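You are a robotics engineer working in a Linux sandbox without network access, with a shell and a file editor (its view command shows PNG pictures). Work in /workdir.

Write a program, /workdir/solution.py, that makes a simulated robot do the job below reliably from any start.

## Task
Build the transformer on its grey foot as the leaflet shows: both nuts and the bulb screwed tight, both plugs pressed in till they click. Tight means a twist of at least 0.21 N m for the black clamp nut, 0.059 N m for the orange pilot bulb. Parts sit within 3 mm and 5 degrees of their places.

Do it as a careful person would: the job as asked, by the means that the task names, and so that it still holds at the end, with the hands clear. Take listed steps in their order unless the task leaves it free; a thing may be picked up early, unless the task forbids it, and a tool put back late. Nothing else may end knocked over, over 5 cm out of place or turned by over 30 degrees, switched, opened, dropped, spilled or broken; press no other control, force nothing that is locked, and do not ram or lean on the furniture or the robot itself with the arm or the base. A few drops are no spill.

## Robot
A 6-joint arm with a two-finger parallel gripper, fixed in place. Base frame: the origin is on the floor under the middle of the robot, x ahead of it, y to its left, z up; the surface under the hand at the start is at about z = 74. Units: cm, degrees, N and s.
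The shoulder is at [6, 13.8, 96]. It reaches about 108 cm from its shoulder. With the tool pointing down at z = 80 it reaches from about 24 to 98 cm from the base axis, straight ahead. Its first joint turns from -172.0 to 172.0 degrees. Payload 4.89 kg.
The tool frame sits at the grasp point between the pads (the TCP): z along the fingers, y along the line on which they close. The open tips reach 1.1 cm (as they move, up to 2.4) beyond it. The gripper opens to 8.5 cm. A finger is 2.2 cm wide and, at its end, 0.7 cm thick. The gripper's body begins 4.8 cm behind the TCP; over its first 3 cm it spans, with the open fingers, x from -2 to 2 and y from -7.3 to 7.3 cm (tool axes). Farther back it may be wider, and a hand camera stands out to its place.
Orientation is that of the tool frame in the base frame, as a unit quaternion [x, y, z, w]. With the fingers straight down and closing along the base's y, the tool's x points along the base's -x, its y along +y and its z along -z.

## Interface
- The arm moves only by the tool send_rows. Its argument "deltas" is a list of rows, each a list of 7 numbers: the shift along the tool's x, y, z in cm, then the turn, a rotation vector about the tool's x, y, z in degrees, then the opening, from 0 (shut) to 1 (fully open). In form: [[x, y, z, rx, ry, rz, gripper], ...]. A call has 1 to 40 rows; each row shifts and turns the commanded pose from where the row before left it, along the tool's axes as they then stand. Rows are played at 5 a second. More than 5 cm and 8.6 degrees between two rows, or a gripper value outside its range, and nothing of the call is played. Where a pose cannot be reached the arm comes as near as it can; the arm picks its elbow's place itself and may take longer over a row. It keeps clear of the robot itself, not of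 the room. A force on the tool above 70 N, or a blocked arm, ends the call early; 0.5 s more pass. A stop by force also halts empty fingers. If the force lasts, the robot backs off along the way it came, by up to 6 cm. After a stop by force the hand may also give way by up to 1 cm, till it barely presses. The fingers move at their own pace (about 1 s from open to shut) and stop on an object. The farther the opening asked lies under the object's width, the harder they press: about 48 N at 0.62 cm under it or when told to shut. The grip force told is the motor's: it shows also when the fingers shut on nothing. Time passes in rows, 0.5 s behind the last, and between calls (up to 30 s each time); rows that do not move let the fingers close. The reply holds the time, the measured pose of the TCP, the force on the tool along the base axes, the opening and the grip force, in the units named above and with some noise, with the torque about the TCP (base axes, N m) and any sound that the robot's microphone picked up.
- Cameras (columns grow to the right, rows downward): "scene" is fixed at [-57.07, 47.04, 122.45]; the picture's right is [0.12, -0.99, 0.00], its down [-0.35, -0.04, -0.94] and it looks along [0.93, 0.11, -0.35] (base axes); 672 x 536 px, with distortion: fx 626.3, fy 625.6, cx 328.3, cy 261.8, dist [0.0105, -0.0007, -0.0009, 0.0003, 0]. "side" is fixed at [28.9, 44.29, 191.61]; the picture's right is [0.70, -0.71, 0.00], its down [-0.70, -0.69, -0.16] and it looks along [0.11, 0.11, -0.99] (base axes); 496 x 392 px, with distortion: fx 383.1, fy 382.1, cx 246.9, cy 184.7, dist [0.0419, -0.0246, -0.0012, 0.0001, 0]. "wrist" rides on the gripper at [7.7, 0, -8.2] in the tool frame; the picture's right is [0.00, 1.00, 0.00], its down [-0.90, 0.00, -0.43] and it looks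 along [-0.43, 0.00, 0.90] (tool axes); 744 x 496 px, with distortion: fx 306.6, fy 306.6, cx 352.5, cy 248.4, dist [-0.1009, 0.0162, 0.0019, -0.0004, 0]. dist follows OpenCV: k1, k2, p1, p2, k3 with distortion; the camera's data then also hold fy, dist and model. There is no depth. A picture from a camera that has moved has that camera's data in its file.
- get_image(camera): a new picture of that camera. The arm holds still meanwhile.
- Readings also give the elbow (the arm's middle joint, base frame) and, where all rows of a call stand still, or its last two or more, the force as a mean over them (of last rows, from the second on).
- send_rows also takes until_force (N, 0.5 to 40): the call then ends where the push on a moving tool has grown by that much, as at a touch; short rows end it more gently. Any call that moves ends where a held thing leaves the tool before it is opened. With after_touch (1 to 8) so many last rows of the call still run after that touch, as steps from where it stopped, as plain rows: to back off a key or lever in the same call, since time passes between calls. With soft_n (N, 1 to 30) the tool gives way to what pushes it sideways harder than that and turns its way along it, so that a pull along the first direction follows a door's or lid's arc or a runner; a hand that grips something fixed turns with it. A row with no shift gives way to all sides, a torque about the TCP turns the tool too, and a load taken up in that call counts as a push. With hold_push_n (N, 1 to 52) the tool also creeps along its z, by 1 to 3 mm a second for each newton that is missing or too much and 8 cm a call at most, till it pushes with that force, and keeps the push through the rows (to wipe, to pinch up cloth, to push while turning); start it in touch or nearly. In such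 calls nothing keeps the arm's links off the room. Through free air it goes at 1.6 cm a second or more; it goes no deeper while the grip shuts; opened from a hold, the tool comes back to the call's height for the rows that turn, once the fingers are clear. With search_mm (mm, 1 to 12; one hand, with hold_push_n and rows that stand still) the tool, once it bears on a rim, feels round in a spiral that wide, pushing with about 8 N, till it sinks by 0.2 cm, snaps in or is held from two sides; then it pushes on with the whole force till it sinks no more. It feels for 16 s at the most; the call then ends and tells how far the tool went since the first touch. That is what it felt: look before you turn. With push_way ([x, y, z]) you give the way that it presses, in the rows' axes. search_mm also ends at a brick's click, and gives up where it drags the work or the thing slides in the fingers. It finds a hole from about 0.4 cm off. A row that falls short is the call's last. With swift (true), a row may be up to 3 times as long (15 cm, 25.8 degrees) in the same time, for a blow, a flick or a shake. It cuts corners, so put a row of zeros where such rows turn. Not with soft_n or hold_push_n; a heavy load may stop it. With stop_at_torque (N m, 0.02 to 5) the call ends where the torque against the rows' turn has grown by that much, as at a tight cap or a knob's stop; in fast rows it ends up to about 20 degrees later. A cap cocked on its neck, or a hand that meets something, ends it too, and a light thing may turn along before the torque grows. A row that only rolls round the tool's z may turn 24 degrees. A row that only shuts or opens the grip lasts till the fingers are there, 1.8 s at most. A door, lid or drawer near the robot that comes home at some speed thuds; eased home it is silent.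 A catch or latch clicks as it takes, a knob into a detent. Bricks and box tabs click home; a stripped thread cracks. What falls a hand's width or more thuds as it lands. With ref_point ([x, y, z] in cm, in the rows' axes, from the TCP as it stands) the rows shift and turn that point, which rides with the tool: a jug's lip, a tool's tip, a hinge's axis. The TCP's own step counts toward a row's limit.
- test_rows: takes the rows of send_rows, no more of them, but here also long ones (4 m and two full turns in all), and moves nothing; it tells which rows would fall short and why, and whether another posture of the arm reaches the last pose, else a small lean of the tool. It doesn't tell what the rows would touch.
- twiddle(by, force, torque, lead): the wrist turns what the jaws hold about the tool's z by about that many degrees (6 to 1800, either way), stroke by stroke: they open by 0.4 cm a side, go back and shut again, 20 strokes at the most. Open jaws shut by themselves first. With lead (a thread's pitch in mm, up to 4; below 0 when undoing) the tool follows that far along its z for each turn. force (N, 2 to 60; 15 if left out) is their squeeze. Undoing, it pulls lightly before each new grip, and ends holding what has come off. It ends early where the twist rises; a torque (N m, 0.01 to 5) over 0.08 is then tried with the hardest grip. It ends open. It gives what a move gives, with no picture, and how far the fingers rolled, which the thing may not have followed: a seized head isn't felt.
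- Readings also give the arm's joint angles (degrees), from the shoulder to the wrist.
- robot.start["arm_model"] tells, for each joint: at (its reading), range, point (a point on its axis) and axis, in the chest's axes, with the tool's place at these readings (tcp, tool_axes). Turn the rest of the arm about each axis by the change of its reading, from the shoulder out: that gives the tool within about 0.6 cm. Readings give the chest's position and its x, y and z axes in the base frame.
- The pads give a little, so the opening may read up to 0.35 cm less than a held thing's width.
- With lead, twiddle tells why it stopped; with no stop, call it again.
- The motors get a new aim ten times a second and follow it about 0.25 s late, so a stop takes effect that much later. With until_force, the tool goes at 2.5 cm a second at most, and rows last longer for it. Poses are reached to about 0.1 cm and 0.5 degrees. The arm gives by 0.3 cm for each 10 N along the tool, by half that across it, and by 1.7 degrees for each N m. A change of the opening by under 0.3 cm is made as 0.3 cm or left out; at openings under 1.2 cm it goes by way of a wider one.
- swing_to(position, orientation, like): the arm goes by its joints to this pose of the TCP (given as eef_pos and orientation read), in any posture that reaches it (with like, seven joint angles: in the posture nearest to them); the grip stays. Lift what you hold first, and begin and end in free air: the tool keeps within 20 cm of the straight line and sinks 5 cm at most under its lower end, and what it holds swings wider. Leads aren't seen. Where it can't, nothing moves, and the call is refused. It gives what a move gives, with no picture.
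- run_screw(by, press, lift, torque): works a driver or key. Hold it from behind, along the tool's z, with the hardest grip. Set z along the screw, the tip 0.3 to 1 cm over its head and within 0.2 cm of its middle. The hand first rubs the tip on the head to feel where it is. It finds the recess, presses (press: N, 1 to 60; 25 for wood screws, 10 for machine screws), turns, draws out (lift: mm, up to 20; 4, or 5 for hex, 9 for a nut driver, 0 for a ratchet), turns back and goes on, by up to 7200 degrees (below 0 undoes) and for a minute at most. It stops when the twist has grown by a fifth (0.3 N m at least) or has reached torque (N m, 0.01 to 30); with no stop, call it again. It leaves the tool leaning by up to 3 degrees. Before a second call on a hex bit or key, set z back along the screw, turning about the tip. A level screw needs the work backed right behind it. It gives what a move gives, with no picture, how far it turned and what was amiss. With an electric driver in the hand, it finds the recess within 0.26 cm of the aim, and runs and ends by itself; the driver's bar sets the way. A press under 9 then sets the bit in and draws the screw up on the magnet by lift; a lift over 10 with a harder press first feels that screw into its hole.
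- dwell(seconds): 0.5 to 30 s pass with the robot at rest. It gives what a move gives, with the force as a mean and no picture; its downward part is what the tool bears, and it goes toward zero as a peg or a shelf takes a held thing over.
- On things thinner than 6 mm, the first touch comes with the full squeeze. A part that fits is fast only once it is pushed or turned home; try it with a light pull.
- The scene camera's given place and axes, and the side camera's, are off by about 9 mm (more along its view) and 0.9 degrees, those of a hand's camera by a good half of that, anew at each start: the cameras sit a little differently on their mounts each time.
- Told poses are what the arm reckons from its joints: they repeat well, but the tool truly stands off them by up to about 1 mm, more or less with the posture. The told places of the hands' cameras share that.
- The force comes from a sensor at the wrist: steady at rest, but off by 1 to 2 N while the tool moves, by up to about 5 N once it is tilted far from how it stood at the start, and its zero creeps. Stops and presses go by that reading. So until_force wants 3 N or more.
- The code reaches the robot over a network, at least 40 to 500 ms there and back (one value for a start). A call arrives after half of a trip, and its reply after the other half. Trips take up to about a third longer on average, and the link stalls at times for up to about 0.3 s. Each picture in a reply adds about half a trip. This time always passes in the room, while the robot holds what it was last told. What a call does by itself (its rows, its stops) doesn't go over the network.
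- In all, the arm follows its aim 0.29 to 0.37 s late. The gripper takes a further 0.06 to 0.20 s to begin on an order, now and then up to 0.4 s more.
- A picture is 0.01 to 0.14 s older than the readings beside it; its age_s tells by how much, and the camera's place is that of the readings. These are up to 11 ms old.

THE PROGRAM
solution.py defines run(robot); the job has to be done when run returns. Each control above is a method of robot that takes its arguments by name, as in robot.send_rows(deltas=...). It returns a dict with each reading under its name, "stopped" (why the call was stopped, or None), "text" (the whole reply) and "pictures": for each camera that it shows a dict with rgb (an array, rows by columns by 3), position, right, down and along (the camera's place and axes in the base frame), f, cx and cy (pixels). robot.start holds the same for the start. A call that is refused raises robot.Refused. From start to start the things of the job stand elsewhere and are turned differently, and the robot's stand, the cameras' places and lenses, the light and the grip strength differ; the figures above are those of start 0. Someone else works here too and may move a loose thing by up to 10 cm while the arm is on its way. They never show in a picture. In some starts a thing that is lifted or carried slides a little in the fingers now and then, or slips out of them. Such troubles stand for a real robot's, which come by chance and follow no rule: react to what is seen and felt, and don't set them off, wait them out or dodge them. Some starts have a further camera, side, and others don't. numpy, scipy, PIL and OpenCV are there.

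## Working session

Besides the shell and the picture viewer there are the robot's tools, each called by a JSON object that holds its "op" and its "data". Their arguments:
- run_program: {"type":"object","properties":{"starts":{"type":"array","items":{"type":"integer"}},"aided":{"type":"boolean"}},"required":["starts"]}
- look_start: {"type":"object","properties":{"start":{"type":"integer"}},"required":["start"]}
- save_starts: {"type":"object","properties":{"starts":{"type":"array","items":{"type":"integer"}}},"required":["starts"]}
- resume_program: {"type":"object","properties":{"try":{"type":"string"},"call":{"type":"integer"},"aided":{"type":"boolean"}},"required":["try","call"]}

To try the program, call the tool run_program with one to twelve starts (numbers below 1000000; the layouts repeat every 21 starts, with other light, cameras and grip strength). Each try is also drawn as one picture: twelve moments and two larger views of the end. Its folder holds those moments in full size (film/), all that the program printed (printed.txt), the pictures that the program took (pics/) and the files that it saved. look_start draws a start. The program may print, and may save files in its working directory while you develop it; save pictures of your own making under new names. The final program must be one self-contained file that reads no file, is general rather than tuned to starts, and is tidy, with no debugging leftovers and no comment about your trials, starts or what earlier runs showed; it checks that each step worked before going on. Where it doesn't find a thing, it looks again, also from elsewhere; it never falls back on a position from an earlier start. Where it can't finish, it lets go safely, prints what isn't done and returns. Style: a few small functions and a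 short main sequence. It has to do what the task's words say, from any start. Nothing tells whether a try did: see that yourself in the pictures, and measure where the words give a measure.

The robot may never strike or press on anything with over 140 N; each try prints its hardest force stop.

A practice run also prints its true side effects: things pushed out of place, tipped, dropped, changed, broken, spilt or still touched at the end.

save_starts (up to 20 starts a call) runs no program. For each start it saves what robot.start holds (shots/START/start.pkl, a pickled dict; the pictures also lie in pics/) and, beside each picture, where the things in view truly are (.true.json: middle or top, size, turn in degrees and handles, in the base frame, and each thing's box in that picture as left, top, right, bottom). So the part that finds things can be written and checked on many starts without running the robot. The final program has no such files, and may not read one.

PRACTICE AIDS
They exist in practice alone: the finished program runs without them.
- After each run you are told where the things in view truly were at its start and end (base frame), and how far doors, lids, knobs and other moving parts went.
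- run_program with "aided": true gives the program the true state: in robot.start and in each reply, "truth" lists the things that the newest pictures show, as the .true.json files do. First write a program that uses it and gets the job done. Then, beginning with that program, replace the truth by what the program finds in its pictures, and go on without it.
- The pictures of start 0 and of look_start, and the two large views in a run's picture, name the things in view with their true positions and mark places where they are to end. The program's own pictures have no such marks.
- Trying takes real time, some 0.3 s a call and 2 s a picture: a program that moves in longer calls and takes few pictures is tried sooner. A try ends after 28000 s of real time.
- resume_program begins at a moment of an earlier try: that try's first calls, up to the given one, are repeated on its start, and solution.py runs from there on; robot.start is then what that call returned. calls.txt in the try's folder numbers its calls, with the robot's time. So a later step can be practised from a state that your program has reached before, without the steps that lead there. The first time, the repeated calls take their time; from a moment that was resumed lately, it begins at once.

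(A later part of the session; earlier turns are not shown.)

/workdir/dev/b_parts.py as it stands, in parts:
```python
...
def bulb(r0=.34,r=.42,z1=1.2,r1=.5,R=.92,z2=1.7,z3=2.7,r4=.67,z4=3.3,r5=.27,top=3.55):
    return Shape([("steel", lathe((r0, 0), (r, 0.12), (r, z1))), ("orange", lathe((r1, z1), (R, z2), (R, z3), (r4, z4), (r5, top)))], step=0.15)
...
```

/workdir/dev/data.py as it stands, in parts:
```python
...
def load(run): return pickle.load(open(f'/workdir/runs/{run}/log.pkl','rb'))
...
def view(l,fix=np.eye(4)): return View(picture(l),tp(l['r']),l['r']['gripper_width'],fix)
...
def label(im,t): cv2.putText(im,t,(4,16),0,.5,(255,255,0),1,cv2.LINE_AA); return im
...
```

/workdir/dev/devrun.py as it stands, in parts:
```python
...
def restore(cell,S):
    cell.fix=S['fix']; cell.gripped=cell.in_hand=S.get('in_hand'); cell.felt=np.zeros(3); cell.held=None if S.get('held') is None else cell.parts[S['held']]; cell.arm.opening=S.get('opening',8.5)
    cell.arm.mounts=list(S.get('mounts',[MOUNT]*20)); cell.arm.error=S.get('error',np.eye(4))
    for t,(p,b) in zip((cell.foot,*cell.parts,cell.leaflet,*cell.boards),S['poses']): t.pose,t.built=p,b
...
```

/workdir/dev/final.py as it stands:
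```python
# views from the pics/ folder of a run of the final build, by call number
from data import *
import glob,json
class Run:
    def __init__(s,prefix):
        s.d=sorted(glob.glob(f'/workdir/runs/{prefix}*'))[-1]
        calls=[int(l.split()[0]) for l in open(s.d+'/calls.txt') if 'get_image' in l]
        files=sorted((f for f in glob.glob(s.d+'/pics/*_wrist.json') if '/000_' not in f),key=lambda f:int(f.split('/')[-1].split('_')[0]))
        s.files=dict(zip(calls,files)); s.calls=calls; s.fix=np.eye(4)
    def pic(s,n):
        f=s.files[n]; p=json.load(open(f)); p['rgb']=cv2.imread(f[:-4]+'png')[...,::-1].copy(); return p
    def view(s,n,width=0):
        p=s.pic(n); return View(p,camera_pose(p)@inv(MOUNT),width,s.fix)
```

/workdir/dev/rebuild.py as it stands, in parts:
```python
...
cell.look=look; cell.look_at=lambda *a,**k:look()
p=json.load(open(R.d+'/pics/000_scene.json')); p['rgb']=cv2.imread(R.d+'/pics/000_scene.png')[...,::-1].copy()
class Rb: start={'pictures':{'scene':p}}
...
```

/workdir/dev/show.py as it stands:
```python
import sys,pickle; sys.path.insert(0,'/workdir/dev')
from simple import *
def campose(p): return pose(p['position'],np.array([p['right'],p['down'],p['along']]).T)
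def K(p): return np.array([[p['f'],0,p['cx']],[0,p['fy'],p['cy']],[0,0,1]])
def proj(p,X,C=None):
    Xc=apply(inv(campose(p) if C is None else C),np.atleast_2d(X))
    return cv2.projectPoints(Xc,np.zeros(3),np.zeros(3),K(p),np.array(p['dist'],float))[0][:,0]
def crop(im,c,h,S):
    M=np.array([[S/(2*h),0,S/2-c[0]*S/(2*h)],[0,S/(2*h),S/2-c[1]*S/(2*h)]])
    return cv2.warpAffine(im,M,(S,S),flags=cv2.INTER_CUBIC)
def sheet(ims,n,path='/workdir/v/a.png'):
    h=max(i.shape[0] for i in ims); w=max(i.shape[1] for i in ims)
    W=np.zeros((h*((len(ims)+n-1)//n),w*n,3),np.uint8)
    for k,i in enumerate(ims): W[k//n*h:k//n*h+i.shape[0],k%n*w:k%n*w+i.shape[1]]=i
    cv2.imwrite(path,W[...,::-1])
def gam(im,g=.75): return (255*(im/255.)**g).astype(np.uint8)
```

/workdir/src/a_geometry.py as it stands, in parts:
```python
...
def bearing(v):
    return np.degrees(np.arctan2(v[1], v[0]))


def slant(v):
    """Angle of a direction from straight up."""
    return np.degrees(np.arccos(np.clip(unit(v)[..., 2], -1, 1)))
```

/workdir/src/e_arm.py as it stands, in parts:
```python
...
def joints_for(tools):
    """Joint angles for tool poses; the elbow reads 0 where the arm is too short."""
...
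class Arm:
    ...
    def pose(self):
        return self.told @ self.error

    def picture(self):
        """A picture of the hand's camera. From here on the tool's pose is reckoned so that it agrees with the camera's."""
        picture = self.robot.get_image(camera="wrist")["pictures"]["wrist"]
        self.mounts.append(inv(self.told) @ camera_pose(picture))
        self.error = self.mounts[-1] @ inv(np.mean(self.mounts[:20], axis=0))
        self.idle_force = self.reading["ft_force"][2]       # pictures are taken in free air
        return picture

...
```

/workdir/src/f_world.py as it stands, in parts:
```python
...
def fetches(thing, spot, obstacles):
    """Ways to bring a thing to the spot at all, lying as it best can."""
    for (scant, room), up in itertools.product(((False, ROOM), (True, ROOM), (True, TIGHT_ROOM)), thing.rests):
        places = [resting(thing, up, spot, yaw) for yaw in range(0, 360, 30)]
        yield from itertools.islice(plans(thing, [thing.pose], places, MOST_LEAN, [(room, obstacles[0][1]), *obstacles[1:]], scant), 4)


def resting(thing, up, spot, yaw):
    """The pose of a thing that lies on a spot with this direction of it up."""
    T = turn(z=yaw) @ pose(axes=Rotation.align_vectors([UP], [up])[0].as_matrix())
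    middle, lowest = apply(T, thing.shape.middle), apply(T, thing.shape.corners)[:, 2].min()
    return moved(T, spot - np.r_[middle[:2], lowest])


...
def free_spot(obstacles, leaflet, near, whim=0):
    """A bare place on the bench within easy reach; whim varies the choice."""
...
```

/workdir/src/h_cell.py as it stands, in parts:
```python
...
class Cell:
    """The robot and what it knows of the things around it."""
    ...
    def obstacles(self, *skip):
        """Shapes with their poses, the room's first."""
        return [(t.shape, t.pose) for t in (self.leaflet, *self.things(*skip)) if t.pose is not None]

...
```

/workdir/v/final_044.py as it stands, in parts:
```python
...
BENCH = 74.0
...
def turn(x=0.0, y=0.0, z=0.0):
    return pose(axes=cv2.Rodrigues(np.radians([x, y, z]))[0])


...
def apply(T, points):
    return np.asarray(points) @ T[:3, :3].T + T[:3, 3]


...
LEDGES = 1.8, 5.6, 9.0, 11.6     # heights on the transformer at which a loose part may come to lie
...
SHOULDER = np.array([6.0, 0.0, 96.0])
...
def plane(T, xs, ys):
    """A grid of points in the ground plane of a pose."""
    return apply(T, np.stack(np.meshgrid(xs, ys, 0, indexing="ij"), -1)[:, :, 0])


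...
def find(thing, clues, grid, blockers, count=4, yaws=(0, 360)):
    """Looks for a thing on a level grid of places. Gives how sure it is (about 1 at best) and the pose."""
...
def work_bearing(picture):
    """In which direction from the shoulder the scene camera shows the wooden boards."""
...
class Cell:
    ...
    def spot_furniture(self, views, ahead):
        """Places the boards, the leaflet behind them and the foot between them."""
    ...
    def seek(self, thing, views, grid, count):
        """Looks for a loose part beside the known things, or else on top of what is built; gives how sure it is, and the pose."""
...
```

```bash
cd /workdir; cat solution.py | head -3; python dev/sum.py 044 | cut -c1-900; for d in runs/044*; do echo $(basename $d) snaps $(grep -c snap $d/log.txt); done
```

```text
import sys; sys.path.insert(0,'/workdir/dev')
from devrun import run
044_start208260: | park@32 BL12 BL8 SL55 f-0. | core@98 L0 | blue@120 L0 | red@142 L0 | yoke@164 L1 low0.61 | sadd@186 L19 low0.56 low0.63 | bar@208 L5
      [! Trouble: the bar does not come along.] L4 | nut@253 L1 T0.41 | nut@299 L9 T0.42 | plug@337 L57 slid f0.09 d0.2 s-0.1 | hold@373 BL33 L53 d0.5 s-0.0 | bulb@425 L8 f-0.04 sh0.6 T0.1 | end@466 t=2299
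044_start247982: | park@32 BL7 SL51 f0.01 | core@79 L0 slid f0.06 | blue@104 L10 | red@126 L0 slid f0.04 | yoke@151 L11 | sadd@173 L1 slid low0.62 | bar@195 L3 | nut@217 L1 T0.32 | nut@255 L7 T0.42 | plug@293 L52 d0.9 s0.3 r-0.0 off0.20 off0.23 | hold@338 L46 d0.8 s-0.1 | bulb@371 L0 slid f-0. T0.11 off0.29 | end@423 t=2076
044_start267130: | park@32 BL2 (bulb 0.7 [-0.36  4.81  0.06]) W0.72 W0.60 BL0 SL58 low0.54 f0.04 low0.61 | core@90 L0 | blue@112 L0 | red@134 L0 | yoke@156 L1 | sadd@178 L4 low0.59 low0.59 | bar@200 L5 | nut@222 L1 T0.46 | nut@260 L18 d0.7 s0.1 T0.31 | plug@299 L38 d0.8 s0.4 r-0.1 | hold@334 L52 d0.5 s-0.0 off0.19 off0.18 | bulb@378 L0 LEAN0.42 low0.64 f-0.14 slid f0.1 T0.12 | end@422 t=2075
044_start281559: | park@32 BL11 SL45 f0.1 | core@79 L0 | blue@101 L0 | red@123 L7 | yoke@145 L3 | sadd@167 L2 low0.59 low0.58 | bar@189 L2 | nut@211 L16 T0.33 | nut@249 L2 T0.3 | plug@288 L53 d0.9 s0.1 | hold@322 L45 d0.5 s0.4 r0.4 d0.5 s0.1 | bulb@365 L15 slid f-0.17 T0.11 | end@407 t=2245
044_start385321: | park@32 SL50 (bulb 0.5 [-7.54 -0.12 -1.04]) W0.75 W0.65 SL45 f0.13 | core@71 L22 low0.59 | blue@93 L0 | red@115 L1 | yoke@137 L1 | sadd@159 L20 low0.57 | bar@181 L1 | nut@203 L1 T0.37 | nut@241 L1 T0.35 | plug@281 L68 d0.5 s0.1 | hold@315 BL1 L45 slid f-0.09 d0.8 s0.5 r0.4 d0.8 s0.5 r0.4 d0.8 s0.5 r0.4
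      [! Trouble: the holder does not go in.] L46 s-0.1 off0.14 | bulb@428 L7 f-0.14 off0.16 T0.11 off0.17 | end@469 t=2445
044_start395914: | park@32 SL43 f-0.01 | core@60 L0
      [! Trouble: the arm stopped on its way: stopped in row 6: the held thing left the tool; the commanded] (core 0.59 [18.53  2.59 -2.86]) BL1 BL37 HEARD 'thud'}
      [! Trouble: the arm stopped on its way: stopped in row 14: the held thing left the tool; the commande] BL7 BL22 L8 | blue@201 L0 | red@223 L12 | yoke@245 L2 | sadd@267 L2 slid low0.6 | bar@289 L3 d0.4 s-0.1 | nut@312 L0 T0.35 | nut@350 L1 T0.38 | plug@391 SL45 slid f0. L5 d0.5 s0.5 r0.0 | hold@447 SL46 L0 d0.2 s-0.1 | bulb@499 L0 low0.58 f-0.12 low0.61 sh0.64 T0.1 | end@539 t=2284
044_start409803: | park@32 SL20 f0.06 | core@60 (core 0.37 [-0.13 -0.08  0.06]) L0 | blue@82 L0 | red@104 L0 | yoke@126 L1 | sadd@148 L19 low0.54 low0.64 | bar@170 L2 d0.5 s-0.1 | nut@193 L1 T0.31 | nut@240 L13 T0.35 | plug@281 BL0 L52 d0.5 s-0.0 | hold@331 L38 s-0.1 | bulb@364 L0 f-0.11 slid f0.14 T0.11 | end@408 t=2053
044_start499207: | park@32 SL50 (bulb 0.78 [ 0.36 -7.04 -0.3 ]) W0.70
      [! Trouble: there is no way to take the bulb.] (bulb 1.12 [-2.18 -0.13 -0.07]) BL5 SL58 low0.63 f0.22 low0.63 f0.32 | core@117 L0 slid f0.01 | blue@142 L0 | red@164 BL37 L1 | yoke@203 L1
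      [! Trouble: the yoke does not come along.] L0 | sadd@248 L2 low0.55 | bar@270 L1 slid f0.18 s-0.3 | nut@296 L14 slid f-0.04 T0.3 | nut@338 L38 T0.38 | plug@377 L47 d0.4 s0.5 r0.0 off0.20 | hold@412 L41 d-0.4 | bulb@444 L7 low0.6 f-0.05 T0.11 | end@484 t=2292
044_start561496: | park@32 SL51 slid f0.01 | core@60 L0 | blue@82 L0 (blue coil 1.13 [-7.51  4.75  0.09]) L0 | red@115 L0 slid f0.03 | yoke@140 L2 | sadd@162 L3 low0.6 | bar@184 L4 | nut@206 L2 T0.35 | nut@244 L1 T0.33 | plug@282 BL15 L44 HEARD 'thud'}
      [! Trouble: the arm stopped on its way: stopped in row 6: the held thing left the tool; the commanded] (plug 0.9 [-2.78  8.87  0.89]) BL38 L54 d0.9 s-0.1 | hold@385 L46 d0.8 s0.3 r0.3 off0.19
      [! Trouble: the holder does not sit in its place.] L5 PULL0.0 d0.5 s0.1 off0.16 | bulb@476 L0 f-0.08 T0.1 | end@516 t=2265
044_start751193: | park@32 BL8 (bulb 0.97 [ 1.11 -0.76 -0.16]) SL59 f0.13 | core@79 L0 slid f0.14 | blue@104 L1 | red@126 L10 | yoke@148 L1 | sadd@170 L3 low0.64 low0.54 | bar@192 L2 | nut@214 BL45 L1 T0.56 | nut@269 L0 T0.38 | plug@314 L47 slid f0.13 d0.4 s-0.1 | hold@350 L26 d0.9 s0.1 off0.23 | bulb@384 L15 slid f-0.14 T0.12 off0.27 | end@435 t=2045
044_start850475: | park@32 SL43 f0.15 | core@60 BL37 L0 | blue@99 BL8 L0 | red@138 L0 | yoke@160 L7 | sadd@182 L2 off0.18 | bar@204 L3 d0.4 s-0.1 | nut@227 BL45 L0 T0.32 | nut@283 L27 T0.37 | plug@321 L45 slid f0.21 d0.2 s-0.1 | hold@357 BL0 L46 d0.3 s-0.0 off0.15 | bulb@407 L0 f0.02 T0.1 | end@448 t=2324
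044_start98669: | park@32 (bulb 0.4 [ 3.47 -1.37  1.12]) W0.79
      [! Trouble: there is no way to take the bulb.] (bulb 0.23 [ 2.92 -6.08  0.44]) (bulb 0.02 [ 1.3  16.6   0.79]) (bulb 0.17 [ 2.74 -6.37  0.86]) (bulb 0.17 [ 0.85 11.76 -0.14]) (bulb 0.04 [14.32 13.63  1.28]) (bulb 0.17 [ 2.21 11.15  0.66]) (bulb 0.13 [ 1.99 11.22  0.04]) (bulb 0.05 [-4.43 10.1  -0.37])
      [! Trouble: the bulb is not to be found.] (bulb 0.13 [ 2.49 10.2   0.15]) (bulb 0.12 [-6.57  8.83  0.09]) (bulb 0.04 [15.39 13.54  0.4 ]) (bulb 0.11 [2.42 9.94 0.63]) (bulb 0.07 [-0.72 11.26  0.28]) (bulb 0.1 [ 3.27  8.36 -0.07]) (bulb 0.13 [ 2.01 11.21  0.56]) (bulb 0.03 [14.73 12.61  1.17])
      [! Trouble: the bulb is not to be found.] | core@226 L0 | blue@248 L8 | red@270 L0 | yoke@292 L1 | sadd@314 L20 low0.29
      [! Trouble: the saddle has slipped in the fingers.] L9 low0.36 slid d0.3 r0.1 | bar@366 L4 d1.1 s0.0 | nut@389 L0 T0.33 | nut@427 L6 T0.37 | plug@467 L54 | hold@499 L52 d0.5 s0.4 r-0.0 off0.14 | bulb@534 (bulb 0.04 [-13.56  15.82   0.59]) (bulb 0.11 [-4.85 -4.78  0.3 ]) (bulb 0.06 [17.84 11.86  1.17]) (bulb 0 False) (bulb 0.1 [-2.1  16.32  0.25]) (bulb 0.06 [18.81 12.88  0.68]) (bulb 0.02 [12.69 12.67 -0.23]) (bulb 0.1 [-2.32 16.26  0.32])
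      [! Trouble: the bulb is not to be found.] (bulb 0.12 [-3.87 10.23 -0.45]) (bulb 0.11 [-4.56 -4.86  0.65]) (bulb 0.07 [-6.52 -0.57 -0.19]) (bulb 0 False) (bulb 0.03 [ 6.22 -9.11  0.17]) (bulb 0.08 [17.82 11.81  1.07]) (bulb 0.03 [15.98  9.22  0.5 ]) (bulb 0.05 [-5.49 16.29 -0.21])
      [! Trouble: the bulb is not to be found.] (bulb 0.06 [-3.99  9.72  0.64]) (bulb 0.02 [-4.1  -7.19  0.67]) (bulb 0.04 [-2.29 14.39  0.77]) (bulb 0.1 [-5.96  9.03  0.05]) (bulb 0.04 [ 6.76 -9.15  0.15]) (bulb 0.02 [ 7.86 -3.18  0.74]) (bulb 0.15 [-7.08  1.43 -0.66]) (bulb 0.19 [16.59 12.46  0.37])
      [! Trouble: the bulb is not to be found.] (bulb 0.04 [-14.32  15.87   0.52]) (bulb 0.1 [-4.29 -5.97  0.14]) (bulb 0.04 [16.14 12.7   1.49]) (bulb 0 False) (bulb 0.1 [-2.37 16.32  0.08]) (bulb 0.06 [14.01 12.51  2.1 ]) (bulb 0.04 [16.08  9.24  0.48]) (bulb 0.03 [-3.44  9.9   0.97])
      [! Trouble: the bulb is not to be found.] (bulb 0.07 [-6.58  8.78  0.34]) (bulb 0.03 [-3.84 -7.88  0.35]) (bulb 0.07 [-6.59 -0.65  0.47]) (bulb 0.1 [-6.56  8.78  0.21]) (bulb 0.04 [ 6.56 -9.04  0.25]) (bulb 0.05 [ 8.43 -4.08  0.53]) (bulb 0.14 [-7.11  1.4  -0.63]) (bulb 0.16 [16.23 12.35  0.47])
      [! Trouble: the bulb is not to be found.] (bulb 0.08 [-4.1   9.72  0.09]) (bulb 0.06 [-3.36 -7.52  0.23]) (bulb 0.08 [-6.59 -0.42 -0.04]) (bulb 0.15 [-8.72  7.56  0.12]) (bulb 0.05 [17.2  15.86  2.09]) (bulb 0.03 [-2.13 14.2   0.92]) (bulb 0.09 [-7.81  3.2  -0.38]) (bulb 0.13 [15.33 12.01  0.9 ])
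      [! Trouble: the bulb is not to be found.]
      [! GAVE UP bulb] | end@1054 t=3989
044_start208260 snaps 2
044_start247982 snaps 2
044_start267130 snaps 2
044_start281559 snaps 2
044_start385321 snaps 2
044_start395914 snaps 2
044_start409803 snaps 2
044_start499207 snaps 2
044_start561496 snaps 2
044_start751193 snaps 2
044_start850475 snaps 2
044_start98669 snaps 2
```

```bash
cd /workdir; sed -n 1,75p runs/044_start98669/log.txt | cut -c1-170
```

```text
  #1 4s 15  p=-0.38 51.60 104.03 F=0.3 0.3 0.7 M=-0.03 0.07 0.03 w=8.53/0  
  #2 pic 3 
  #3 8s 8  p=24.69 48.54 103.90 F=0.3 0.8 0.4 M=-0.17 -0.04 -0.02 w=8.53/0  
  #4 pic 4 
  #5 11s 8  p=45.31 34.10 103.98 F=-0.5 0.5 -0.4 M=-0.13 -0.10 -0.05 w=8.53/0  
  #6 pic 5 
  #7 17s 8  p=35.46 55.59 97.90 F=-0.6 0.9 0.0 M=-0.04 -0.06 0.01 w=8.53/0  
  #8 pic 6 
  #9 20s 10  p=41.27 61.74 97.11 F=0.6 -0.6 0.2 M=0.02 0.08 -0.04 w=8.53/0  
  #10 pic 7 
  #11 25s 17  p=37.27 63.82 97.20 F=0.5 -0.3 0.2 M=0.04 0.06 -0.02 w=8.53/0  
  #12 pic 8 
  #13 28s 8  p=32.74 56.52 89.80 F=-1.0 1.5 -0.6 M=-0.22 -0.17 -0.06 w=8.53/0  
  #14 pic 9 
  #15 32s 12  p=36.65 57.91 90.45 F=-0.2 0.4 0.3 M=-0.07 -0.02 -0.01 w=8.53/0  
  #16 pic 10 
  #17 38s 9  p=21.87 37.48 100.20 F=-0.3 -0.0 0.3 M=-0.04 0.02 0.00 w=8.53/0  
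  #18 pic 11 
  #19 42s 12  p=-8.47 42.69 99.58 F=-0.6 0.6 -0.3 M=-0.14 0.00 0.01 w=8.53/0  
  #20 pic 12 
  #21 46s 8  p=-3.73 66.99 100.18 F=0.1 0.8 0.3 M=-0.04 -0.03 0.01 w=8.53/0  
  #22 pic 13 
  #23 49s 8  p=22.68 66.87 100.16 F=0.2 0.2 -0.0 M=-0.06 -0.11 0.00 w=8.53/0  
  #24 pic 14 
  #25 52s 9  p=52.18 67.07 100.28 F=-0.1 0.4 0.4 M=-0.06 -0.07 -0.01 w=8.53/0  
  #26 pic 15 
  #27 55s 7  p=74.64 63.29 98.71 F=-0.4 1.2 -0.1 M=-0.14 -0.16 -0.07 w=8.53/0  
  #28 pic 16 
  #29 58s 8  p=81.63 37.71 100.22 F=-0.3 -0.0 -0.1 M=-0.07 0.00 -0.01 w=8.53/0 q3=30.5/30.7  
  #30 pic 17 
  #31 61s 8  p=56.48 41.17 99.61 F=0.1 -0.3 0.4 M=0.06 0.10 -0.03 w=8.53/0  
  #32 pic 18 
   ledge bulb 1.8 0 False
   ledge bulb 5.6 0 False
   ledge bulb 9.0 0 False
   ledge bulb 11.6 0 False
found foot [35.9 57.6 81.5]; core [ 6.9 45.3 78.9]; blue coil [-9.9 39.4 77.3]; red coil [63.5 63.9 77.6]; yoke [26.4 37.2 75.1]; saddle [16.2 54.2 75.3]; bar [ 2.7 69.7 
== park 32 t=269
  #33 95s 10  p=24.88 42.48 99.63 F=-0.3 -0.2 -0.2 M=0.00 0.04 -0.02 w=8.53/0  
  #34 pic 19 park
  #35 98s 10  p=-8.43 42.59 99.68 F=-1.3 0.4 -0.9 M=-0.15 -0.10 0.03 w=8.53/0  
  #36 pic 20 park
  #37 101s 8  p=-3.79 66.98 100.21 F=0.1 1.0 0.2 M=-0.02 -0.10 0.00 w=8.53/0  
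  #38 pic 21 park
  #39 104s 8  p=22.64 66.99 100.10 F=0.2 0.4 0.3 M=-0.09 -0.06 0.01 w=8.53/0  
  #40 pic 22 park
  #41 108s 9  p=52.14 67.10 100.24 F=0.3 0.7 0.1 M=-0.13 -0.06 0.01 w=8.53/0  
  #42 pic 23 park
  #43 111s 7  p=74.64 63.36 98.57 F=-0.2 1.3 0.1 M=-0.17 -0.09 -0.05 w=8.53/0  
  #44 pic 24 park
  #45 114s 8  p=81.44 37.63 100.10 F=-0.4 -0.2 0.2 M=-0.07 -0.01 0.02 w=8.53/0 q3=32.8/32.9  
  #46 pic 25 park
  #47 117s 8  p=56.53 41.24 99.77 F=0.4 -0.8 0.8 M=0.12 0.10 -0.06 w=8.53/0  
  #48 pic 26 park
  #49 139s 20  p=83.94 69.95 87.35 F=-1.2 1.8 -0.4 M=-0.11 -0.18 -0.17 w=8.53/0 q3=19.4/19.2  
  #50 pic 27 park
  #51 147s 32  p=82.72 71.26 87.36 F=-1.7 1.9 -0.7 M=-0.16 -0.23 -0.25 w=8.53/0 q3=19.4/19.5  
  #52 pic 28 park
locate bulb 0.4 [ 3.47 -1.37  1.12]
  #53 153s dwell seconds=3 p=82.72 71.26 87.35 F=-1.8 2.0 -0.7 M=-0.15 -0.23 -0.25 w=8.53/0 q3=19.4/19.5  
  #54 pic 29 park
watch (5.6, array([95.4 , 75.8 , 74.89])) [ 0.77 -0.19 -0.  ]
! Trouble: there is no way to take the bulb.
  #55 170s 2  p=82.72 71.26 87.35 F=-1.8 2.1 -0.7 M=-0.15 -0.21 -0.24 w=8.53/0 q3=19.4/19.5  
  #56 172s 5  p=80.28 69.05 91.16 F=-1.9 1.8 -0.9 M=-0.16 -0.23 -0.23 w=8.53/0  
  #57 174s 3 until_force=25 p=80.32 69.06 92.13 F=-1.3 1.7 -1.1 M=-0.13 -0.21 -0.21 w=8.53/0  
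  #58 175s 2 until_force=10 p=80.32 69.06 92.12 F=-1.3 1.8 -1.0 M=-0.15 -0.17 -0.20 w=8.53/0  
  #59 179s 13  p=35.77 59.28 99.66 F=-0.6 0.3 -0.0 M=-0.12 0.05 0.01 w=8.53/0  
  #60 pic 30 park
  #61 182s 8  p=38.85 47.72 96.57 F=0.7 0.1 2.0 M=-0.16 0.02 0.05 w=8.53/0  
  #62 pic 31 park
  #63 185s 10  p=31.44 52.77 98.45 F=-0.6 0.9 -0.0 M=-0.10 -0.12 -0.06 w=8.53/0  
  #64 pic 32 park
  #65 189s 10  p=29.07 46.46 94.31 F=-1.4 1.1 0.8 M=-0.20 -0.11 -0.16 w=8.53/0  
  #66 pic 33 park
```

```bash
cd /workdir; ls shots | head -50; ls runs | awk -F'start' '$2%21==11'
```

```text
0
1
10
11
12
13
14
15
16
17
18
19
2
20
21
22
23
3
38
4
42
5
59
6
7
8
9
008_start11
030_start32
034_start11
042_start208121
044_start98669
```

```bash
cd /workdir/dev; grep -h "^found" ../runs/044_start98669/log.txt; cat > t.py <<'EOF'
from data import *
from devrun import restore
from i_job import *
import time
D=load('044_start98669'); cell=Cell(Fake); restore(cell,D['states'][32]); bulb=cell.parts[-1]
print('leaflet',cell.leaflet.pose[:3,3],bearing(cell.leaflet.pose[:3,0]),'board',cell.boards[1].pose[:3,3],bearing(cell.boards[1].pose[:3,0]))
for t in (0,20,30,40,50,60,70,80,100):
    p=np.array([74.2,78.2,BENCH])+t*np.array([0.1405,-0.016,0])
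    for yaw in (77+90,77-90,77,77+180):
        pass
    out=[]
    for yaw in (82,262):
        bulb.pose=resting(bulb,X,p,yaw); obstacles=cell.obstacles(bulb); spot=free_spot(obstacles,cell.leaflet.pose,p); t0=time.time()
        a=next(fetches(bulb,spot,obstacles),None)
        out.append((bearing(bulb.pose[:3,2]).round(), a and (slant(-(a[1]@a[0].pose)[:3,2]).round(),round(a[0].opening,1),joints_for(a[1]@a[0].pose)[2].round()),round(time.time()-t0,1)))
    print(t,round(np.hypot(*(p-SHOULDER)[:2]),1),out,flush=True)
ims=[cv2.resize(picture(l)['rgb'],(600,400)) for l in D['log'][:6]]
sheet([label(im,l['cam']+' %.0f'%l['r']['clock']) for im,l in zip(ims,D['log'])],2)
EOF
OMP_NUM_THREADS=1 python t.py
```

```text
found foot [35.9 57.6 81.5]; core [ 6.9 45.3 78.9]; blue coil [-9.9 39.4 77.3]; red coil [63.5 63.9 77.6]; yoke [26.4 37.2 75.1]; saddle [16.2 54.2 75.3]; bar [ 2.7 69.7 76.4]; nut [81.8 48.4 75.8]; nut [73.5 60.8 75.8]; plug [78.2 46.6 75.9]; holder [69.9 50.9 76. ]; bulb None; leaflet [ 38.   -1.6 132.5]; board [ 2.4 57.7 74.9]; board [68.7 58.4 75.3];
leaflet [38.04 83.41 74.  ] -0.04522689804740075 board [68.65 58.39 74.04] 11.63031963819616
0 103.8 [(np.float64(-98.0), (np.float64(38.0), 3.4, np.float64(16.0)), 1.9), (np.float64(82.0), (np.float64(45.0), 3.4, np.float64(16.0)), 0.8)]
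20 105.4 [(np.float64(-98.0), (np.float64(52.0), 3.4, np.float64(15.0)), 0.7), (np.float64(82.0), (np.float64(45.0), 2.4, np.float64(12.0)), 8.9)]
30 106.2 [(np.float64(-98.0), (np.float64(49.0), 2.4, np.float64(13.0)), 3.3), (np.float64(82.0), (np.float64(54.0), 2.4, np.float64(18.0)), 3.1)]
40 107.1 [(np.float64(-98.0), None, 5.4), (np.float64(82.0), None, 5.4)]
50 107.9 [(np.float64(-98.0), None, 5.4), (np.float64(82.0), None, 5.4)]
60 108.8 [(np.float64(-98.0), None, 5.4), (np.float64(82.0), None, 5.3)]
70 109.7 [(np.float64(-98.0), None, 5.3), (np.float64(82.0), None, 5.2)]
80 110.6 [(np.float64(-98.0), None, 5.2), (np.float64(82.0), None, 5.3)]
100 112.4 [(np.float64(-98.0), None, 5.3), (np.float64(82.0), None, 5.3)]
```

View /workdir/v/a.png

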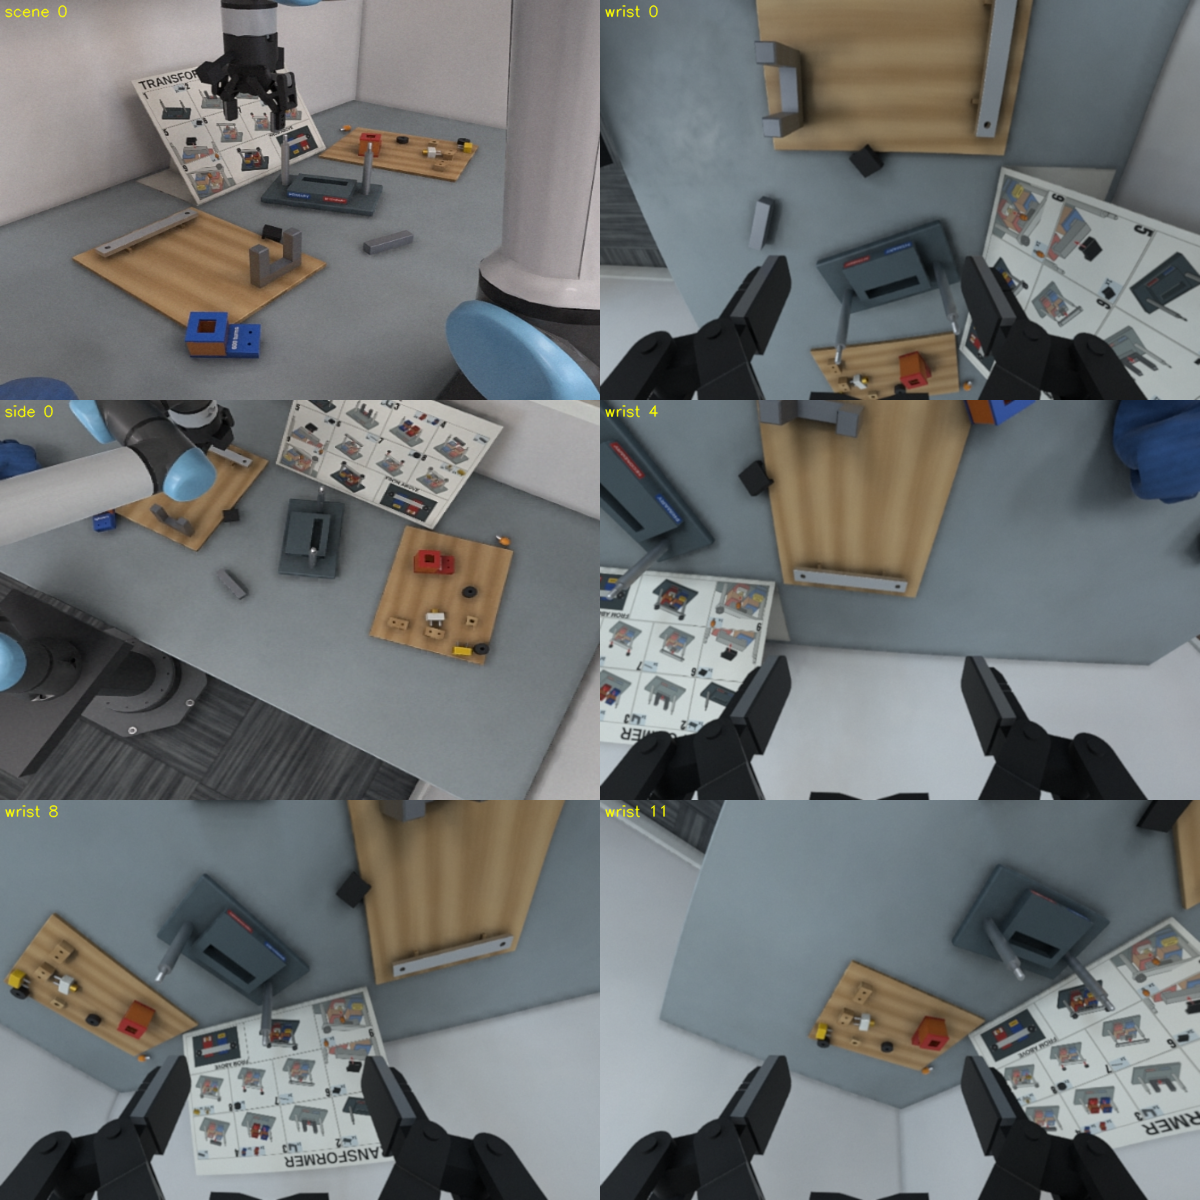

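```bash
cd /workdir
cp -r src v/src_044; cd dev; cat > t.py <<'EOF'
from data import *
import glob,time,json,re
runs=['044_start98669','034_start11','030_start32']+[d.split('/')[-1] for d in sorted(glob.glob('/workdir/runs/04[04]_*')) if '98669' not in d]
for run in runs[int(sys.argv[1])::2]:
    D=load(run); cell=Cell(Fake); bulb=cell.parts[-1]
    ahead=pose((*SHOULDER[:2],BENCH))@turn(z=work_bearing(picture(next(l for l in D['log'] if l['cam']=='scene'))))
    V=[view(l) for l in D['log'] if l['cam']=='wrist' and l['n']>0][:3]
    t=time.process_time()
    try: cell.spot_furniture(V,ahead)
    except Trouble as e: print(run,e); continue
    t1=time.process_time()
    clues,known=cell.clues(V,bulb)
    m,T=find(bulb,clues,plane(cell.leaflet.pose,np.arange(-62,63,.7),np.arange(-58,10,.7)),known,2)
    t2=time.process_time()
    S=D['states'][min(D['states'])]['poses'][11][0]
    p=T is not None and apply(T,bulb.shape.middle)
    print(run,int(run.split('start')[1])%21,'cpu %.1f %.1f'%(t1-t,t2-t1),round(m,2),p,T is not None and round(np.hypot(*(p-SHOULDER)[:2])),'later',S is not None and apply(S,bulb.shape.middle),flush=True)
EOF
(OMP_NUM_THREADS=1 python t.py 0 > /tmp/a.txt 2>&1 &  OMP_NUM_THREADS=1 python t.py 1 > /tmp/b.txt 2>&1; wait); cat /tmp/a.txt /tmp/b.txt
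```

```text
Traceback (most recent call last):
  File "/workdir/dev/t.py", line 5, in <module>
    D=load(run); cell=Cell(Fake); bulb=cell.parts[-1]
  File "/workdir/dev/data.py", line 8, in load
    def load(run): return pickle.load(open(f'/workdir/runs/{run}/log.pkl','rb'))
                                      ~~~~^^^^^^^^^^^^^^^^^^^^^^^^^^^^^^^^^^^^^
FileNotFoundError: [Errno 2] No such file or directory: '/workdir/runs/034_start11/log.pkl'bash: 17368 Killed                     OMP_NUM_THREADS=1 python t.py 0 > /tmp/a.txt 2>&1
```

```bash
cd /workdir/dev; free -m; df -h /workdir | tail -1; cat > t.py <<'EOF'
from final import *
import time
runs=['044_start98669','034_start11','030_start32']+[d.split('/')[-1] for d in sorted(glob.glob('/workdir/runs/04[024]_*')) if '98669' not in d]
for run in runs[int(sys.argv[1])::2]:
  try:
    R=Run(run); cell=Cell(Fake); bulb=cell.parts[-1]
    p=json.load(open(R.d+'/pics/000_scene.json')); p['rgb']=cv2.imread(R.d+'/pics/000_scene.png')[...,::-1].copy()
    ahead=pose((*SHOULDER[:2],BENCH))@turn(z=work_bearing(p))
    V=[R.view(c,OPEN) for c in R.calls[:3]]
    t=time.process_time()
    cell.spot_furniture(V,ahead)
    t1=time.process_time()
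    clues,known=cell.clues(V,bulb)
    m,T=find(bulb,clues,plane(cell.leaflet.pose,np.arange(-62,63,.7),np.arange(-58,10,.7)),known,2)
    t2=time.process_time()
    p=T is not None and apply(T,bulb.shape.middle)
    print(run,int(run.split('start')[1])%21,'cpu %.1f %.1f'%(t1-t,t2-t1),round(m,2),p,T is not None and round(np.hypot(*(p-SHOULDER)[:2])),flush=True)
  except Exception as e: print(run,repr(e))
EOF
(OMP_NUM_THREADS=1 python t.py 0 > /tmp/a.txt 2>&1 &  OMP_NUM_THREADS=1 python t.py 1 > /tmp/b.txt 2>&1; wait); cat /tmp/a.txt /tmp/b.txt | sort -k2,2n
```

```text
               total        used        free      shared  buff/cache   available
Mem:            3984         229        3853          13          51        3755
Swap:              0           0           0
/dev/vda        252G   15G   67G  18% /
034_start11 FileNotFoundError(2, 'No such file or directory')
040_start879123 0 cpu 3.7 1.2 0.3 [76.67 37.97 76.53] 80
044_start395914 1 cpu 3.4 0.8 0.69 [ 60.41 -50.6   77.05] 74
044_start751193 2 cpu 3.3 0.8 0.31 [89.74 -4.67 75.07] 84
044_start208260 3 cpu 3.4 0.7 0.71 [74.88 49.61 76.17] 85
040_start489703 4 cpu 3.3 0.8 0.79 [70.69 54.27 75.49] 84
042_start986102 5 cpu 3.4 0.5 0.68 [ 66.88 -34.72  74.6 ] 70
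042_start124410 6 cpu 3.7 0.8 0.71 [56.9  55.11 75.67] 75
042_start760962 6 cpu 2.9 0.8 0.52 [57.91 55.29 75.48] 76
040_start843619 7 cpu 3.5 1.2 0.26 [68.4  53.09 75.3 ] 82
040_start380298 9 cpu 3.8 1.1 0.28 [ 80.93 -35.06  75.85] 83
044_start409803 9 cpu 3.6 1.1 0.31 [84.73 27.81 76.38] 83
042_start221014 10 cpu 3.0 0.9 0.17 [56.29 16.3  75.12] 53
044_start267130 10 cpu 3.5 0.8 0.62 [ 76.1  -28.82  74.82] 76
030_start32 11 cpu 3.7 1.2 0.28 [63.06 61.57 76.15] 84
042_start208121 11 cpu 3.8 1.2 0.39 [75.47 77.76 75.01] 104
044_start98669 11 cpu 3.8 0.9 0.33 [-9.91 43.5  76.14] 46
040_start463377 12 cpu 3.7 1.1 0.43 [65.74 67.21 76.22] 90
042_start338910 12 cpu 2.7 0.6 0.59 [66.96 47.54 75.86] 77
044_start281559 12 cpu 3.3 1.4 0.43 [67.38 48.06 75.03] 78
040_start932455 13 cpu 3.7 0.8 0.8 [92.52 23.67 74.25] 90
042_start916831 13 cpu 3.0 0.7 0.76 [92.17 23.75 75.5 ] 89
044_start385321 13 cpu 3.5 0.8 0.71 [91.21 23.43 76.56] 88
040_start841001 14 cpu 3.7 0.8 0.49 [ 71.41 -38.65  76.65] 76
044_start247982 14 cpu 3.1 0.8 0.72 [ 72.67 -39.4   75.49] 77
040_start718383 15 cpu 3.8 1.2 0.3 [68.89 47.81 74.69] 79
040_start652486 16 cpu 3.6 0.8 0.49 [58.32 53.39 76.2 ] 75
042_start311047 16 cpu 3.0 0.6 0.8 [58.92 53.22 74.48] 75
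044_start499207 16 cpu 3.4 0.8 0.72 [59.92 52.16 74.64] 75
040_start419261 17 cpu 3.6 0.8 0.79 [58.43 66.57 75.7 ] 85
044_start850475 17 cpu 3.4 0.8 0.77 [58.97 66.5  75.19] 85
040_start879330 18 cpu 3.6 0.8 0.92 [ 61.07 -28.62  75.27] 62
042_start714753 18 cpu 2.9 0.6 0.65 [ 59.63 -28.66  77.47] 61
042_start90990 18 cpu 3.4 0.8 1.11 [ 61.56 -29.77  74.54] 63
040_start857848 19 cpu 3.7 0.8 0.75 [ 29.05 -61.94  74.76] 66
044_start561496 19 cpu 3.5 0.8 0.93 [ 28.63 -60.84  76.75] 65
042_start161363 20 cpu 3.0 0.9 0.28 [ 69.93 -14.16  75.25] 65
042_start815324 20 cpu 2.8 0.9 0.36 [ 69.75 -15.9   75.69] 66
```

```bash
cd /workdir/dev; sed -i "s|m,T=find(bulb,clues,plane.*|m,T=find(bulb,clues,np.array([[r*heading(b)+(*SHOULDER[:2],BENCH) for b in bearing(cell.leaflet.pose[:3,3]-SHOULDER)+np.arange(-60,60,.4)] for r in np.arange(96,110,.7)]),known,3)|; s|'034_start11',||" t.py
(OMP_NUM_THREADS=1 python t.py 0 > /tmp/a.txt 2>&1 &  OMP_NUM_THREADS=1 python t.py 1 > /tmp/b.txt 2>&1; wait); cat /tmp/a.txt /tmp/b.txt | sort -k2,2n | cut -c1-90
```

```text
040_start879123 0 cpu 3.4 0.4 0 False False
044_start395914 1 cpu 3.5 0.9 0.01 [94.72 43.52 77.22] 99
044_start751193 2 cpu 3.3 0.6 0 False False
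044_start208260 3 cpu 3.5 1.0 0.14 [73.84 75.01 75.8 ] 101
040_start489703 4 cpu 3.0 0.6 0.29 [84.44 64.95 75.82] 102
042_start986102 5 cpu 3.6 0.8 0.09 [80.06 60.45 74.81] 96
042_start124410 6 cpu 3.5 1.0 0.07 [95.49 55.19 75.73] 105
042_start760962 6 cpu 3.3 1.0 0.04 [98.14 55.3  75.4 ] 107
040_start843619 7 cpu 3.4 0.6 0.63 [86.6  49.51 76.04] 95
040_start380298 9 cpu 3.7 1.1 0.06 [ 93.67 -36.21  75.54] 95
044_start409803 9 cpu 3.5 0.8 0.1 [97.42 30.63 75.94] 96
042_start221014 10 cpu 3.5 0.6 0 False False
044_start267130 10 cpu 3.5 1.0 0.12 [98.45 54.72 75.3 ] 107
030_start32 11 cpu 3.5 0.6 0.4 [76.31 78.24 74.87] 105
042_start208121 11 cpu 3.2 0.7 0.4 [75.51 77.78 74.97] 104
044_start98669 11 cpu 3.6 0.8 0.48 [77.55 78.75 74.29] 106
040_start463377 12 cpu 3.5 1.0 0.28 [70.35 69.08 75.01] 94
042_start338910 12 cpu 3.3 0.4 0.31 [70.18 69.62 74.84] 95
044_start281559 12 cpu 3.4 0.5 0.27 [66.63 69.35 75.07] 92
040_start932455 13 cpu 3.4 0.6 0.04 [-12.16 104.23  76.16] 106
042_start916831 13 cpu 3.4 0.5 0 False False
044_start385321 13 cpu 3.5 0.6 0.0 [-15.49 108.85  76.13] 111
040_start841001 14 cpu 3.5 1.2 0.09 [ 96.78 -33.89  76.17] 97
044_start247982 14 cpu 3.6 0.6 0.08 [ 98.65 -33.67  75.63] 99
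040_start718383 15 cpu 3.4 0.4 0 False False
040_start652486 16 cpu 3.4 0.6 0.25 [97.86 51.06 75.59] 105
042_start311047 16 cpu 3.5 0.6 0.27 [90.4  49.8  75.05] 98
044_start499207 16 cpu 3.4 0.6 0.2 [93.06 48.15 75.1 ] 99
040_start419261 17 cpu 3.6 1.0 0.1 [79.08 72.59 75.01] 103
044_start850475 17 cpu 3.4 1.2 0.09 [78.51 70.6  76.39] 101
040_start879330 18 cpu 3.5 0.6 0.16 [95.41 40.63 74.89] 98
042_start714753 18 cpu 3.5 0.6 0.22 [95.31 40.03 74.99] 98
042_start90990 18 cpu 3.5 0.7 0.26 [96.15 39.89 74.31] 99
040_start857848 19 cpu 3.6 0.6 0.02 [113.65  20.33  75.74] 110
044_start561496 19 cpu 3.4 0.8 0.32 [ 27.9  -89.78  76.03] 92
042_start161363 20 cpu 3.5 0.3 0 False False
042_start815324 20 cpu 3.4 0.9 0.07 [ 35.09 -89.35  75.17] 94
```

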